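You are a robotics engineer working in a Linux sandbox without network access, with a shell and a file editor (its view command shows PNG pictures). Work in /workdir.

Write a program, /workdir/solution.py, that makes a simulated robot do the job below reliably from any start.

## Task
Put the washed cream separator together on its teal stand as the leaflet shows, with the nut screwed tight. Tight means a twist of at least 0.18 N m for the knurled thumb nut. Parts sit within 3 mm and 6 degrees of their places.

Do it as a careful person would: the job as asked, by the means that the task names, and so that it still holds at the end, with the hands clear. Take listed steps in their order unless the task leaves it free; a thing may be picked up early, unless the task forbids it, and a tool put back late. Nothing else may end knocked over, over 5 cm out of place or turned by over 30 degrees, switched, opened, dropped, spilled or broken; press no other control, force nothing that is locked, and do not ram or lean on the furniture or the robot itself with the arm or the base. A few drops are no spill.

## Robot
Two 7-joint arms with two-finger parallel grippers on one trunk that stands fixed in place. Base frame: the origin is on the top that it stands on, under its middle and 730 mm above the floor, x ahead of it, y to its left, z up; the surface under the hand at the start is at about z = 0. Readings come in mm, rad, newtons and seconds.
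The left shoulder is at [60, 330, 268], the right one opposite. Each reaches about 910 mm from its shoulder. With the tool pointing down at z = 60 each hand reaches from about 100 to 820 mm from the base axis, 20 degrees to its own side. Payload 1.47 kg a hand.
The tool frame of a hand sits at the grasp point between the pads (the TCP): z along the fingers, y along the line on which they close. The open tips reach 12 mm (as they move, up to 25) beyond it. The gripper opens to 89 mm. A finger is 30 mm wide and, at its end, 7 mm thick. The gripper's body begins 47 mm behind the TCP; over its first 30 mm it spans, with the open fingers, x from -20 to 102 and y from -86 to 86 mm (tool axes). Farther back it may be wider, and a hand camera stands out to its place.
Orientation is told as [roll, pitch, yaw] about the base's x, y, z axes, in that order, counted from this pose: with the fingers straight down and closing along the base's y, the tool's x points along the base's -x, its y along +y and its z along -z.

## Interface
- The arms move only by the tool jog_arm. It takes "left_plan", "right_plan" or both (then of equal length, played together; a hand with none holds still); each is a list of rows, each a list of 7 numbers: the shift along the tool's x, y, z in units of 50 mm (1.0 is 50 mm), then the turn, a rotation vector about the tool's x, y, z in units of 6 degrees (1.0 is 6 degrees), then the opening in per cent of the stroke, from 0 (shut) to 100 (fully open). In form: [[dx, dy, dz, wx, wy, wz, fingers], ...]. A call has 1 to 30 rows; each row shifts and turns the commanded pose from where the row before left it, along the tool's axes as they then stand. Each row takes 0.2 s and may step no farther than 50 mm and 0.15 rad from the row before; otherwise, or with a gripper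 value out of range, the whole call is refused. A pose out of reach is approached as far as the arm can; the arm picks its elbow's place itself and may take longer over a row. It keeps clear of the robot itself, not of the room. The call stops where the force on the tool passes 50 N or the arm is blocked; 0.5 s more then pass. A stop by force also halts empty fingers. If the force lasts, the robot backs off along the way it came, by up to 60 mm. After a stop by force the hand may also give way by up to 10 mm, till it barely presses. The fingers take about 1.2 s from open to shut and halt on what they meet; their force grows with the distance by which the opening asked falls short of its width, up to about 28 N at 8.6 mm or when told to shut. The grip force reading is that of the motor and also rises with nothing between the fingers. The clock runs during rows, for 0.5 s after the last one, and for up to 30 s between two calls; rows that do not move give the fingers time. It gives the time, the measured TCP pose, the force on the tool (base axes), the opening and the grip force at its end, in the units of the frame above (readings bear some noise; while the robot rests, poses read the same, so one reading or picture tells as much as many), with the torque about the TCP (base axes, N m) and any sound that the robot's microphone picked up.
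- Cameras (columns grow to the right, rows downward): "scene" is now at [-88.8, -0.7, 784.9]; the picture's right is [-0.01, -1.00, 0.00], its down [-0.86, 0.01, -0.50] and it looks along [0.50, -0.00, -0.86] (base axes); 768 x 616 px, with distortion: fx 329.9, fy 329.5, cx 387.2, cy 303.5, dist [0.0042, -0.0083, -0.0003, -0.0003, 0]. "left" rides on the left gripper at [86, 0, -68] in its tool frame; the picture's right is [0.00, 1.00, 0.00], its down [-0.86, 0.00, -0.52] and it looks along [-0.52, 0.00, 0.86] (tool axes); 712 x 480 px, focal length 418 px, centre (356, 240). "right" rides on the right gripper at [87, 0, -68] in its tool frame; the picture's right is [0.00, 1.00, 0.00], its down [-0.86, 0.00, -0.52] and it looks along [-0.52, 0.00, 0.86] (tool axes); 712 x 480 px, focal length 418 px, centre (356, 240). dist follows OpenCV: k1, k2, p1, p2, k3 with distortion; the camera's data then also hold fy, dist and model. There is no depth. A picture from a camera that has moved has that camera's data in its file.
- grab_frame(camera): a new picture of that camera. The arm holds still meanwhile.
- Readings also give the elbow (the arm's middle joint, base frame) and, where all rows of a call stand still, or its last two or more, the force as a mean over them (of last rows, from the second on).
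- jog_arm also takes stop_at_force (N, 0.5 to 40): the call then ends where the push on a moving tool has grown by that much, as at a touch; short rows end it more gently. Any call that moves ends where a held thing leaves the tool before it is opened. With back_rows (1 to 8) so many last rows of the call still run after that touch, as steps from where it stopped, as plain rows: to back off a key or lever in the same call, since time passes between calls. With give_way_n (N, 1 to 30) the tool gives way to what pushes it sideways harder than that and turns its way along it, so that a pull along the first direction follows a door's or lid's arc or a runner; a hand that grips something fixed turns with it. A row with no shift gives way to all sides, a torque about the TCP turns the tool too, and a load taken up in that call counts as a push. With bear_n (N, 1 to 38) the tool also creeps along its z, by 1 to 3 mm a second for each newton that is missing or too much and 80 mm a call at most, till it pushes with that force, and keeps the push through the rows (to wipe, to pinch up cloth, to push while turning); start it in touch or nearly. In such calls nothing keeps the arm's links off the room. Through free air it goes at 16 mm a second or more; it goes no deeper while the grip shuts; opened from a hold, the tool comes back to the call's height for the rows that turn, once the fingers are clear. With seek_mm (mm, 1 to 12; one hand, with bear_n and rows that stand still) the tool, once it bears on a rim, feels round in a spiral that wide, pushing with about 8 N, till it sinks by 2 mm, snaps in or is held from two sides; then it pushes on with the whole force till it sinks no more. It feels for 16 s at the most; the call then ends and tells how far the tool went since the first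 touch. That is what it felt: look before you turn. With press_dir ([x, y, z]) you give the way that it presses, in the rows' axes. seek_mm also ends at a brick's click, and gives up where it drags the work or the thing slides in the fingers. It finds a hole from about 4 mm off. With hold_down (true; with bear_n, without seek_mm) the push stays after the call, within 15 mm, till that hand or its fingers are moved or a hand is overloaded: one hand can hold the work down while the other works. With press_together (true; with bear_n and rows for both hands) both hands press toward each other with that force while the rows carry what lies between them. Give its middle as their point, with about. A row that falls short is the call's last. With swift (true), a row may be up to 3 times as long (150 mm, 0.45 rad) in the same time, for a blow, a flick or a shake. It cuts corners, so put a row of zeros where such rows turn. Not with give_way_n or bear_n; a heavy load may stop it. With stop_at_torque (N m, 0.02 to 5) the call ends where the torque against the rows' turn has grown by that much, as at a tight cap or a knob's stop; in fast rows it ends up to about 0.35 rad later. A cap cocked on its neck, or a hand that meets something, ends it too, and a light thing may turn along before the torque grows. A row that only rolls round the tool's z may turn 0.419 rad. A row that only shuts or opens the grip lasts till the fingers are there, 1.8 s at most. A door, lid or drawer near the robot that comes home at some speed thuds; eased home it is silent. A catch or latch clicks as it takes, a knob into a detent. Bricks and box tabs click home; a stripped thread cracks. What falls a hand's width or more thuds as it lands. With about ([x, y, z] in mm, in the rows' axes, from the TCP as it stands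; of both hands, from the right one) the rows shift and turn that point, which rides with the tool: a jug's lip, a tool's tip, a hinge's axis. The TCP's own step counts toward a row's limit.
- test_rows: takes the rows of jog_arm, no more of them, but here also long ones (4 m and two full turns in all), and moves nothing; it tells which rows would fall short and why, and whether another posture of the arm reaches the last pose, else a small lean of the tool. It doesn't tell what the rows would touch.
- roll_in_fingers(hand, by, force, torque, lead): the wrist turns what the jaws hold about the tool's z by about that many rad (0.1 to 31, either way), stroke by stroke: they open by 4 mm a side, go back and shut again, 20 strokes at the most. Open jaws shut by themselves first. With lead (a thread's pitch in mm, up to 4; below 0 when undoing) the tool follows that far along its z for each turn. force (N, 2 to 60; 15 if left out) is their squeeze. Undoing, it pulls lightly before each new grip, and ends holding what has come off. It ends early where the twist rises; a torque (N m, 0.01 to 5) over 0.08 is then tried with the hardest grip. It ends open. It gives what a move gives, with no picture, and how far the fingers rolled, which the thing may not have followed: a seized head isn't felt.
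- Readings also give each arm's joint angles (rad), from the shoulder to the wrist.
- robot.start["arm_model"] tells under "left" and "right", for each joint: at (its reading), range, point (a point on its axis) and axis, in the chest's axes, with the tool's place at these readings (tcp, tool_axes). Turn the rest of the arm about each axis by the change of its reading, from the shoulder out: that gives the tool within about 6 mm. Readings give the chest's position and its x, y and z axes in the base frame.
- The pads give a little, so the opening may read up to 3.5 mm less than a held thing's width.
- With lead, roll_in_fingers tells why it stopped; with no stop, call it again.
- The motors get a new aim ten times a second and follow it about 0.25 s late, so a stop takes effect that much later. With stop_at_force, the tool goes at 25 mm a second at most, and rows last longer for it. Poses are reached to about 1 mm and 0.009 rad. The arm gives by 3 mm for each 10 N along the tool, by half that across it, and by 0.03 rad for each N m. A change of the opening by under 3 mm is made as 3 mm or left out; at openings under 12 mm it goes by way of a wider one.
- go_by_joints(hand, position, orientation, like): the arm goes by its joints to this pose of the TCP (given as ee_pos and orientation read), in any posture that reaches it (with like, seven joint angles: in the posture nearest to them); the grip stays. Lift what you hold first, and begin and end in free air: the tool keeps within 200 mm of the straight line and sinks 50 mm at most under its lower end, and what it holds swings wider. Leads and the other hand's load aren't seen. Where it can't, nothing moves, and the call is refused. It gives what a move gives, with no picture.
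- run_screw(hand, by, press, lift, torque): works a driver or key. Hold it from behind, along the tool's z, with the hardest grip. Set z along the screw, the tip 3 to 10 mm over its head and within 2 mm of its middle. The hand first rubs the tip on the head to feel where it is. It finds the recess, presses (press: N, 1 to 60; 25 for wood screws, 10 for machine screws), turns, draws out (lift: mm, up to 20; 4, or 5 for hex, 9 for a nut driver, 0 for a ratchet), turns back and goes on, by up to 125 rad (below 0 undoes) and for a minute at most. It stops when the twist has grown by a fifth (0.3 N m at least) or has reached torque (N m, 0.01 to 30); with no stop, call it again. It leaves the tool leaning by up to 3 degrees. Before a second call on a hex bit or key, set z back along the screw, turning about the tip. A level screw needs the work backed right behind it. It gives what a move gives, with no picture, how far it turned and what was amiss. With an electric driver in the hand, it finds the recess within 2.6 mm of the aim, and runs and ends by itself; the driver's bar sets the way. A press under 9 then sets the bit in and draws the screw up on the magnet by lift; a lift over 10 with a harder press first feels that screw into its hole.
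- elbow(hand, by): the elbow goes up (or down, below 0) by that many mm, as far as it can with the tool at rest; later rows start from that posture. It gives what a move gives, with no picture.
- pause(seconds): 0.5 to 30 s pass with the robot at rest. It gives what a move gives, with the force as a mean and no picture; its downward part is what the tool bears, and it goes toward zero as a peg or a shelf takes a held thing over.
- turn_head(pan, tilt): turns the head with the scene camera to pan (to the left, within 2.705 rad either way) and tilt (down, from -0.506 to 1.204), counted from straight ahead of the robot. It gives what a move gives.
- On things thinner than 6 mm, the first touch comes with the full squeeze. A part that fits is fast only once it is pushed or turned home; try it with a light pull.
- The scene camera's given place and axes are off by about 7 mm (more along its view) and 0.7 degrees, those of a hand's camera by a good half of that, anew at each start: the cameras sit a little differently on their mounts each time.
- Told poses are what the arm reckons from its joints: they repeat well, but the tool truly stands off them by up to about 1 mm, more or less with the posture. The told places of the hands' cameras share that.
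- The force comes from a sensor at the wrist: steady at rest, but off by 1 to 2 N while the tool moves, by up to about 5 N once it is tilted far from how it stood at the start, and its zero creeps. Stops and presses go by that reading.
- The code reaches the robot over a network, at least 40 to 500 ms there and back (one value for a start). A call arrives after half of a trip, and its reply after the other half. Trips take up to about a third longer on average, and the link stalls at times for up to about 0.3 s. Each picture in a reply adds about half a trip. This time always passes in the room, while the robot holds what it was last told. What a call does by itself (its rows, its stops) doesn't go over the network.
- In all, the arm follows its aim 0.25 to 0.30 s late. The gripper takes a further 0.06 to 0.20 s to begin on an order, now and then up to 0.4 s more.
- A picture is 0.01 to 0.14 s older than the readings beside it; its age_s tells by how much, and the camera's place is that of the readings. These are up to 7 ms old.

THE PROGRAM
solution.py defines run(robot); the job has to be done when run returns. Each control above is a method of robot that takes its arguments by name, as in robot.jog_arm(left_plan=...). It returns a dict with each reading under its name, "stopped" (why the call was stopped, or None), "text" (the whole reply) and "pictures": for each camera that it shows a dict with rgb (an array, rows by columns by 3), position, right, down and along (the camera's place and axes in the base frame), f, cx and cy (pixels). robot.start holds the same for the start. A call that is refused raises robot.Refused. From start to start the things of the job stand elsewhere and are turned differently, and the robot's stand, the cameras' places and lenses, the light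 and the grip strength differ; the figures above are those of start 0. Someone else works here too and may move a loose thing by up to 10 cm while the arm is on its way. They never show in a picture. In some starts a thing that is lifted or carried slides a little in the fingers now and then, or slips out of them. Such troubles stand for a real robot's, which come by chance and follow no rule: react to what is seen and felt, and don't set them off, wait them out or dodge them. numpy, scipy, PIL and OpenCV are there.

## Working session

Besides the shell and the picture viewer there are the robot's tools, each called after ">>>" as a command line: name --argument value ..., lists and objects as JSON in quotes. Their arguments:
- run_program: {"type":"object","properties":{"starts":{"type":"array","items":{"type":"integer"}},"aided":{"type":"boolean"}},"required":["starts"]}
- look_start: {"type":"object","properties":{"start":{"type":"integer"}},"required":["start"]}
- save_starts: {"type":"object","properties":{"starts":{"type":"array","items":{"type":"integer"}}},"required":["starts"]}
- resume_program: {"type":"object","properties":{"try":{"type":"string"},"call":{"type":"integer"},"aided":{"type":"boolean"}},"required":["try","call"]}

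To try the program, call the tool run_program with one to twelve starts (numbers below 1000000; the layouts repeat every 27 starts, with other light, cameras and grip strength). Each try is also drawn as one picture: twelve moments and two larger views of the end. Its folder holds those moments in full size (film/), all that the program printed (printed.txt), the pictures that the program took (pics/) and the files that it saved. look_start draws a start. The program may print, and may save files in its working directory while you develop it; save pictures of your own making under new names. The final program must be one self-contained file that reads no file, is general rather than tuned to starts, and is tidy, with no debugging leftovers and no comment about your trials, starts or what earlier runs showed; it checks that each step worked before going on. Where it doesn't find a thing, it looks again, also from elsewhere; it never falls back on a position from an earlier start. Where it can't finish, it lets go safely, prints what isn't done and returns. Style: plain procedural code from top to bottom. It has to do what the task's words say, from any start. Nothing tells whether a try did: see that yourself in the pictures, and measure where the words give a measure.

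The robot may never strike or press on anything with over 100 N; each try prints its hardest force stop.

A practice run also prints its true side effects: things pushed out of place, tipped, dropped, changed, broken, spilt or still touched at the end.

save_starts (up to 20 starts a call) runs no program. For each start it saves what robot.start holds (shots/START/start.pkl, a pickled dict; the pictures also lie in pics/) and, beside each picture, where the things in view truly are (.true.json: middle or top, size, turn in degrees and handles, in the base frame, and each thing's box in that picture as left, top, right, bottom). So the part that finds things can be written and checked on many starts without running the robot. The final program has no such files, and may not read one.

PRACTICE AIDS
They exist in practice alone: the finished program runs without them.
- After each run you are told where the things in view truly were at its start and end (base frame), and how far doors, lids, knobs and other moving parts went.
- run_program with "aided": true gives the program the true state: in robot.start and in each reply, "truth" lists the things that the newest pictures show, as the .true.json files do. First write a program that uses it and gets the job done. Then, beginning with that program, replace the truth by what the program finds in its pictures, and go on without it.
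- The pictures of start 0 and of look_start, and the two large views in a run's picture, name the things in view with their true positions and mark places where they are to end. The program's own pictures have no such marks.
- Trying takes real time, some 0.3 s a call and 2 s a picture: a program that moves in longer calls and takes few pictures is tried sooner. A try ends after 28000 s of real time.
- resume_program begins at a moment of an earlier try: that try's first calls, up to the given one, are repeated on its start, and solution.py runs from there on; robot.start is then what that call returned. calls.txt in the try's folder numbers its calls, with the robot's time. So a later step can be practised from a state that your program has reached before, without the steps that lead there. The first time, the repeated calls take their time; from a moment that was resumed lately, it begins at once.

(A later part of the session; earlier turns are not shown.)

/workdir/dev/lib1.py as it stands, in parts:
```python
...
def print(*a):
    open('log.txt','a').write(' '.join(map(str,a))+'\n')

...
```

View /tmp/retries0.png

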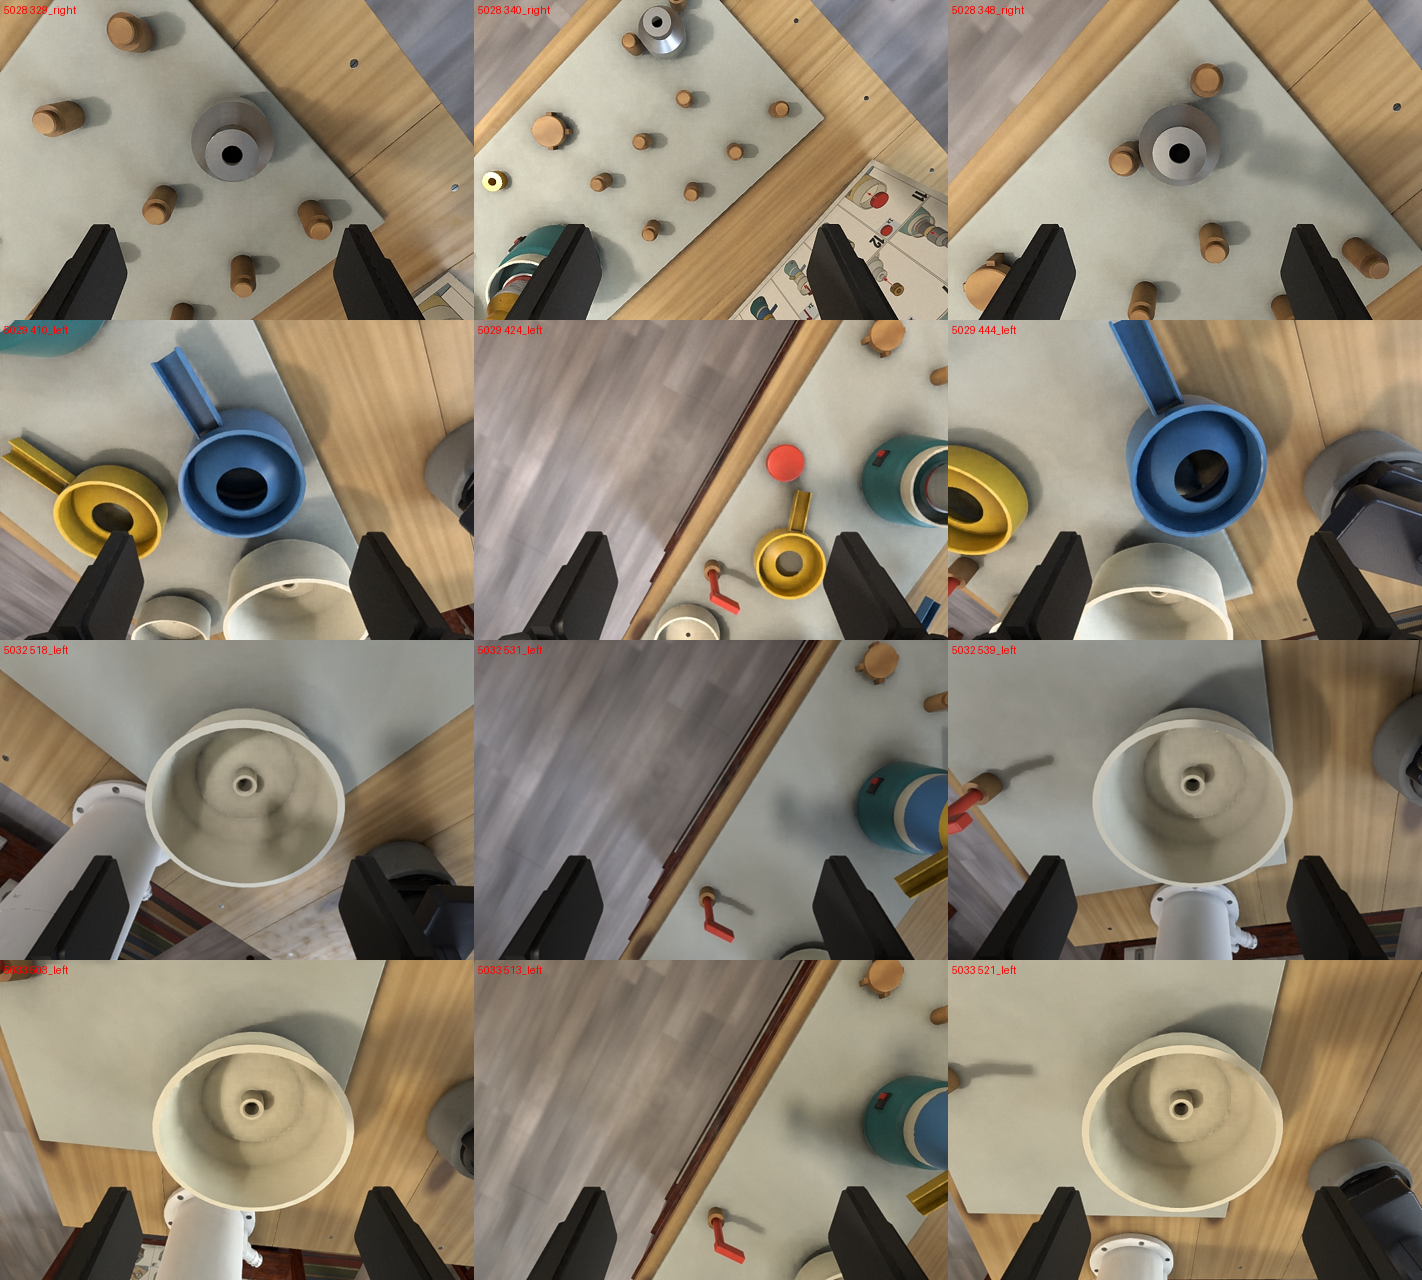

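View /tmp/retries1.png

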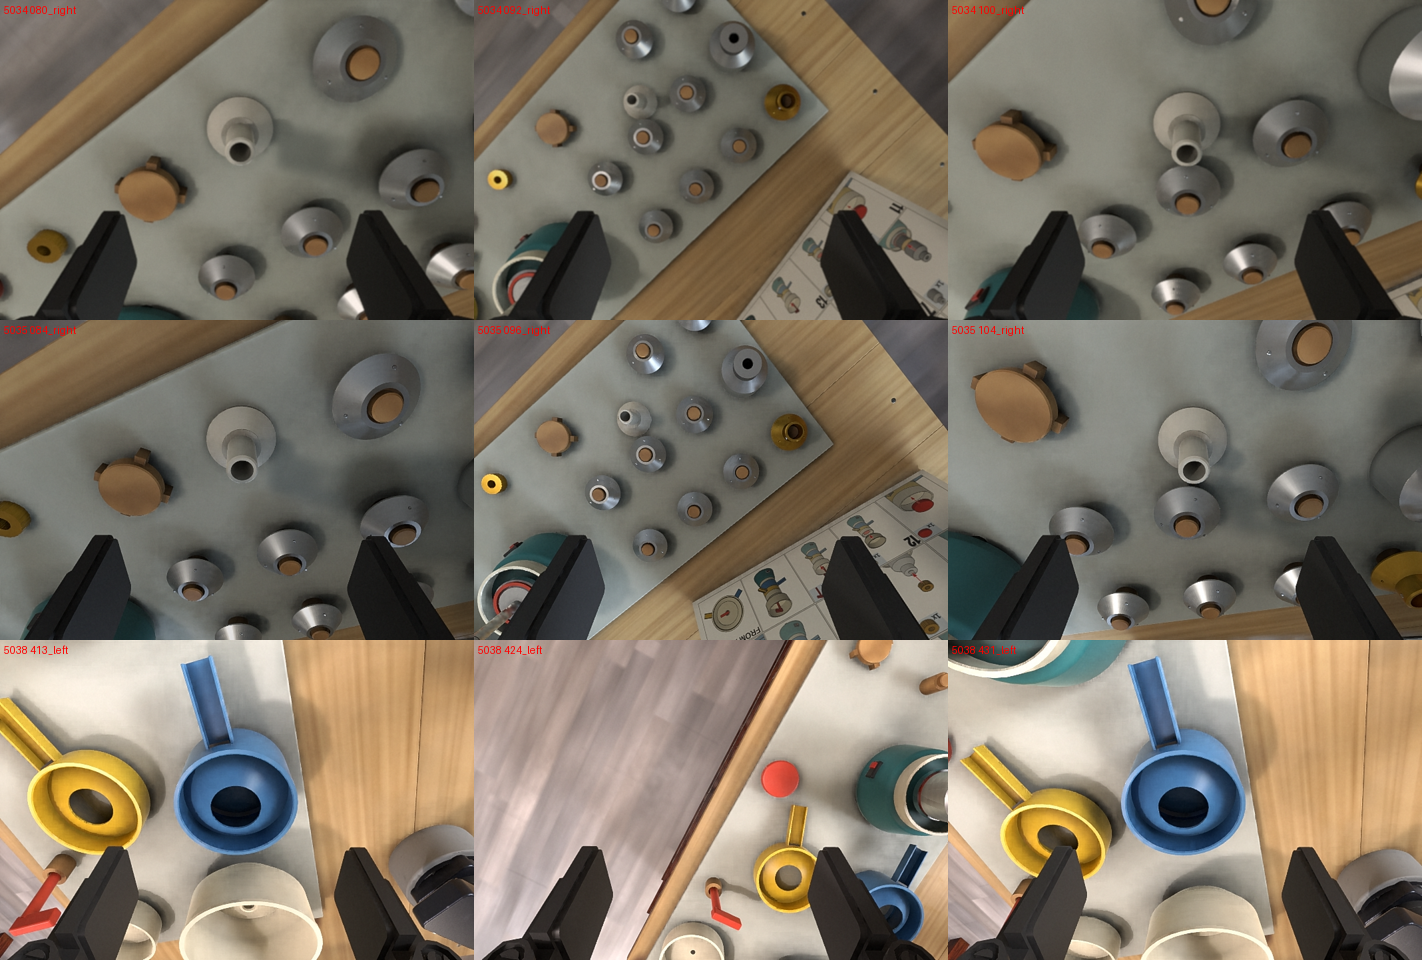

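```bash
cd /workdir; python3 - <<'E'
import os,re
sets={5027:[(329,339),(407,417),(498,507),(77,88)],5028:[(329,340)],5029:[(410,424)],5032:[(518,531)],5033:[(503,513)],5034:[(80,92)],5035:[(84,96)],5038:[(413,424)]}
for s,prs in sets.items():
    d=f'runs/090_start{s}'
    pics=sorted({int(p[:3]) for p in os.listdir(d+'/pics') if p.endswith('png')}-{0})
    calls=[l.split() for l in open(d+'/calls.txt')]
    grabs=[i for i,c in enumerate(calls) if c[3]=='grab_frame']
    for a,b in prs:
        i,j=grabs[pics.index(a)],grabs[pics.index(b)]
        print(s,len(pics),len(grabs),' '.join(f"{calls[k][0]}:{calls[k][3][:3]}({float(calls[k][1])-float(calls[k-1][1]):.1f})" for k in range(i,j+1)))
E
grep -n -A32 "^def take_up" solution.py; grep -n -A28 "^def put_back" solution.py; grep -n -A22 "^def put_in_place" solution.py
```

```text
5027 76 76 289:gra(0.1) 290:jog(1.6) 291:jog(0.8) 292:jog(3.8) 293:jog(1.4) 294:jog(1.8) 295:jog(1.5) 296:go_(2.2) 297:jog(1.0) 298:gra(0.1)
5027 76 76 361:gra(0.1) 362:jog(2.2) 363:jog(1.4) 364:jog(3.8) 365:jog(1.4) 366:jog(1.8) 367:jog(1.4) 368:go_(1.9) 369:jog(0.9) 370:gra(0.1)
5027 76 76 449:gra(0.1) 450:jog(2.0) 451:jog(1.6) 452:jog(3.6) 453:jog(1.4) 454:jog(1.8) 455:jog(1.6) 456:go_(2.4) 457:jog(1.0) 458:gra(0.0)
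5027 76 76 63:gra(0.0) 64:jog(1.9) 65:jog(0.8) 66:jog(3.8) 67:jog(1.4) 68:jog(1.8) 69:jog(1.5) 70:go_(2.2) 71:jog(1.0) 72:gra(0.1)
5028 80 80 290:gra(0.1) 291:jog(1.6) 292:jog(1.0) 293:jog(3.8) 294:jog(1.6) 295:jog(1.7) 296:jog(1.4) 297:jog(2.0) 298:go_(2.5) 299:jog(1.7) 300:gra(0.0)
5029 83 83 361:gra(0.3) 362:jog(2.6) 363:jog(1.6) 364:jog(4.0) 365:jog(1.6) 366:jog(2.0) 367:jog(1.5) 368:go_(2.1) 369:jog(1.2) 370:jog(1.4) 371:jog(1.6) 372:go_(2.0) 373:jog(2.0) 374:gra(0.2)
5032 83 83 464:gra(0.4) 465:jog(2.4) 466:jog(1.8) 467:jog(3.9) 468:jog(2.1) 469:jog(2.0) 470:jog(1.9) 471:go_(1.9) 472:jog(2.3) 473:jog(1.4) 474:jog(1.7) 475:go_(3.2) 476:jog(3.0) 477:gra(0.3)
5033 80 80 453:gra(0.1) 454:jog(2.0) 455:jog(1.6) 456:jog(3.9) 457:jog(1.4) 458:jog(1.2) 459:jog(1.4) 460:jog(1.5) 461:go_(2.5) 462:jog(2.9) 463:gra(0.0)
5034 79 79 65:gra(0.1) 66:jog(2.0) 67:jog(1.0) 68:jog(3.6) 69:jog(1.5) 70:jog(1.5) 71:jog(1.5) 72:jog(2.3) 73:go_(2.6) 74:jog(2.7) 75:gra(0.1)
5035 80 80 66:gra(0.3) 67:jog(2.1) 68:jog(1.1) 69:jog(4.1) 70:jog(1.7) 71:jog(1.7) 72:jog(1.7) 73:jog(1.8) 74:go_(2.4) 75:jog(2.1) 76:gra(0.4)
5038 80 80 365:gra(0.3) 366:jog(2.5) 367:jog(1.7) 368:jog(3.9) 369:jog(1.1) 370:jog(1.4) 371:jog(1.6) 372:jog(1.4) 373:go_(1.8) 374:jog(2.1) 375:gra(0.3)
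1046:def take_up(hand, name, pose):
1047-    """Lifts a waiting part. Gives its pose in the tool's frame."""
1048-    if pose[0][2] > BOARD + 5 and tilt_of(pose) < 1:
1049-        state["pegs"].append(("peg" if name == "seal" else "pin", pose))
1050-        if name == "seal":
1051-            pose = unpeg_seal(hand, pose)
1052-    hold = take_hold(hand, name, pose)
1053-    lift(hand, name, 32 * pose[1][:, 2])
1054-    return hold
1055-
1056-
1057-def put_back(hand, name):
1058-    """Frees the hand. A part that is still in it, however badly held, goes back to where it was taken."""
1059-    if state["fingers"][hand] == 0 and opening(hand) > 2 and state["taken at"]:
1060-        travel(hand, raised(state["taken at"], 45), stack_top() + PARTS[name]["high"] + 45)
1061-        feel(hand, state["taken at"])
1062-    let_go(hand, name)
1063-
1064-
1065-# ---------------------------------------------------------------- putting parts on
1066-
1067-def measure_hold(view, hand, name, hold):
1068-    """The pose of the held part in the tool's frame; it may have swung or slid between the pads."""
1069-    tool, body = tool_pose(hand), [(name, 0)]
1070-    pads, gripped = backed(tool, 7 - finger_reach(opening(hand))), chained(tool, hold)
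1071-    angles = np.arange(-12, 12, 0.3) if name == "tap" else np.arange(-21, 22, 1.5)
1072-    rolls = (-6, -3, 0, 3, 6) if name == "disc" else (0,)
1073-    swings = [nudged(gripped, (0, 0, 0, roll, angle, 0), pads) for roll, angle in product(rolls, angles)]
1074-    if name == "tap":
1075-        pose = best_match([view], [("tip", 0)], swings, grid(0.5, 0, 1, 0) @ tool[1].T, among=body)[1]
1076-        return chained(inverse(tool), refined([view], body, pose, (0, 0.3, 0, 0.5, 2, 0), pivot=pads))
1077-    slid = best_match([view], body, swings, (grid(0.8, 8, 0, 6.4) + 3.2 * UP) @ tool[1].T)[1]
1078-    spread, widths = ((1, 1, 0.5, 1, 1, 0), (16, 12, 8)) if name == "tank" else ((0.5, 0.3, 0.2, 0.3, 0.6, 0), ())
1057:def put_back(hand, name):
1058-    """Frees the hand. A part that is still in it, however badly held, goes back to where it was taken."""
1059-    if state["fingers"][hand] == 0 and opening(hand) > 2 and state["taken at"]:
1060-        travel(hand, raised(state["taken at"], 45), stack_top() + PARTS[name]["high"] + 45)
1061-        feel(hand, state["taken at"])
1062-    let_go(hand, name)
1063-
1064-
1065-# ---------------------------------------------------------------- putting parts on
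1066-
1067-def measure_hold(view, hand, name, hold):
1068-    """The pose of the held part in the tool's frame; it may have swung or slid between the pads."""
1069-    tool, body = tool_pose(hand), [(name, 0)]
1070-    pads, gripped = backed(tool, 7 - finger_reach(opening(hand))), chained(tool, hold)
1071-    angles = np.arange(-12, 12, 0.3) if name == "tap" else np.arange(-21, 22, 1.5)
1072-    rolls = (-6, -3, 0, 3, 6) if name == "disc" else (0,)
1073-    swings = [nudged(gripped, (0, 0, 0, roll, angle, 0), pads) for roll, angle in product(rolls, angles)]
1074-    if name == "tap":
1075-        pose = best_match([view], [("tip", 0)], swings, grid(0.5, 0, 1, 0) @ tool[1].T, among=body)[1]
1076-        return chained(inverse(tool), refined([view], body, pose, (0, 0.3, 0, 0.5, 2, 0), pivot=pads))
1077-    slid = best_match([view], body, swings, (grid(0.8, 8, 0, 6.4) + 3.2 * UP) @ tool[1].T)[1]
1078-    spread, widths = ((1, 1, 0.5, 1, 1, 0), (16, 12, 8)) if name == "tank" else ((0.5, 0.3, 0.2, 0.3, 0.6, 0), ())
1079-    poses = [refined([view], body, guess, spread, widths=(*widths, 6, 4, 3, 2), pivot=pads)
1080-             for guess in (gripped, slid)]
1081-    return chained(inverse(tool), with_bearing(view, name, plainest(view, body, poses, 0.08)[1]))
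1082-
1083-
1084-def tank_socket(view):
1085-    """The seat of the tap in the tank, as the tank stands in this view."""
1199:def put_in_place(hand, name, height, hold):
1200-    """Puts a held part on, looking at the stand anew whenever it does not go on."""
1201-    put = {"seal": put_seal_on, "nut": screw_nut_on}.get(name, put_on)
1202-    for _ in range(3):
1203-        if put(hand, name, height, hold):
1204-            return
1205-        spot, axes = over_stand(hand, PARTS[name]["high"] + 70)
1206-        travel(hand, (spot + 80 * axes[:, 0], axes), spot[2])
1207-        watch_stand(hand, slack=3)
1208-    raise RuntimeError(f"the {name} did not go on")
1209-
1210-
1211-# ---------------------------------------------------------------- checking and correcting
1212-
1213-def look_at_seat(hand, name, height):
1214-    """Takes a picture of a part's place on the stand, from a side that shows its spout or handle."""
1215-    seat, top = seat_pose(name, height), stack_top(state["steps"][0])
1216-    twist, easy = wrist_twist(hand, state["aim"][hand]), easy_yaw(hand, seat[0])
1217-    if name in POINTERS:
1218-        twist = min(wrapped(bearing(seat[1][:, 0]) - easy + np.array((-75, 75) if name == "tap" else (150, 210))),
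1219-                    key=abs)
1220-    spot, axes = over_stand(hand, top - stack_top() + 45, easy + twist)
1221-    travel(hand, (spot + 45 * axes[:, 0], axes), top + 45)
```

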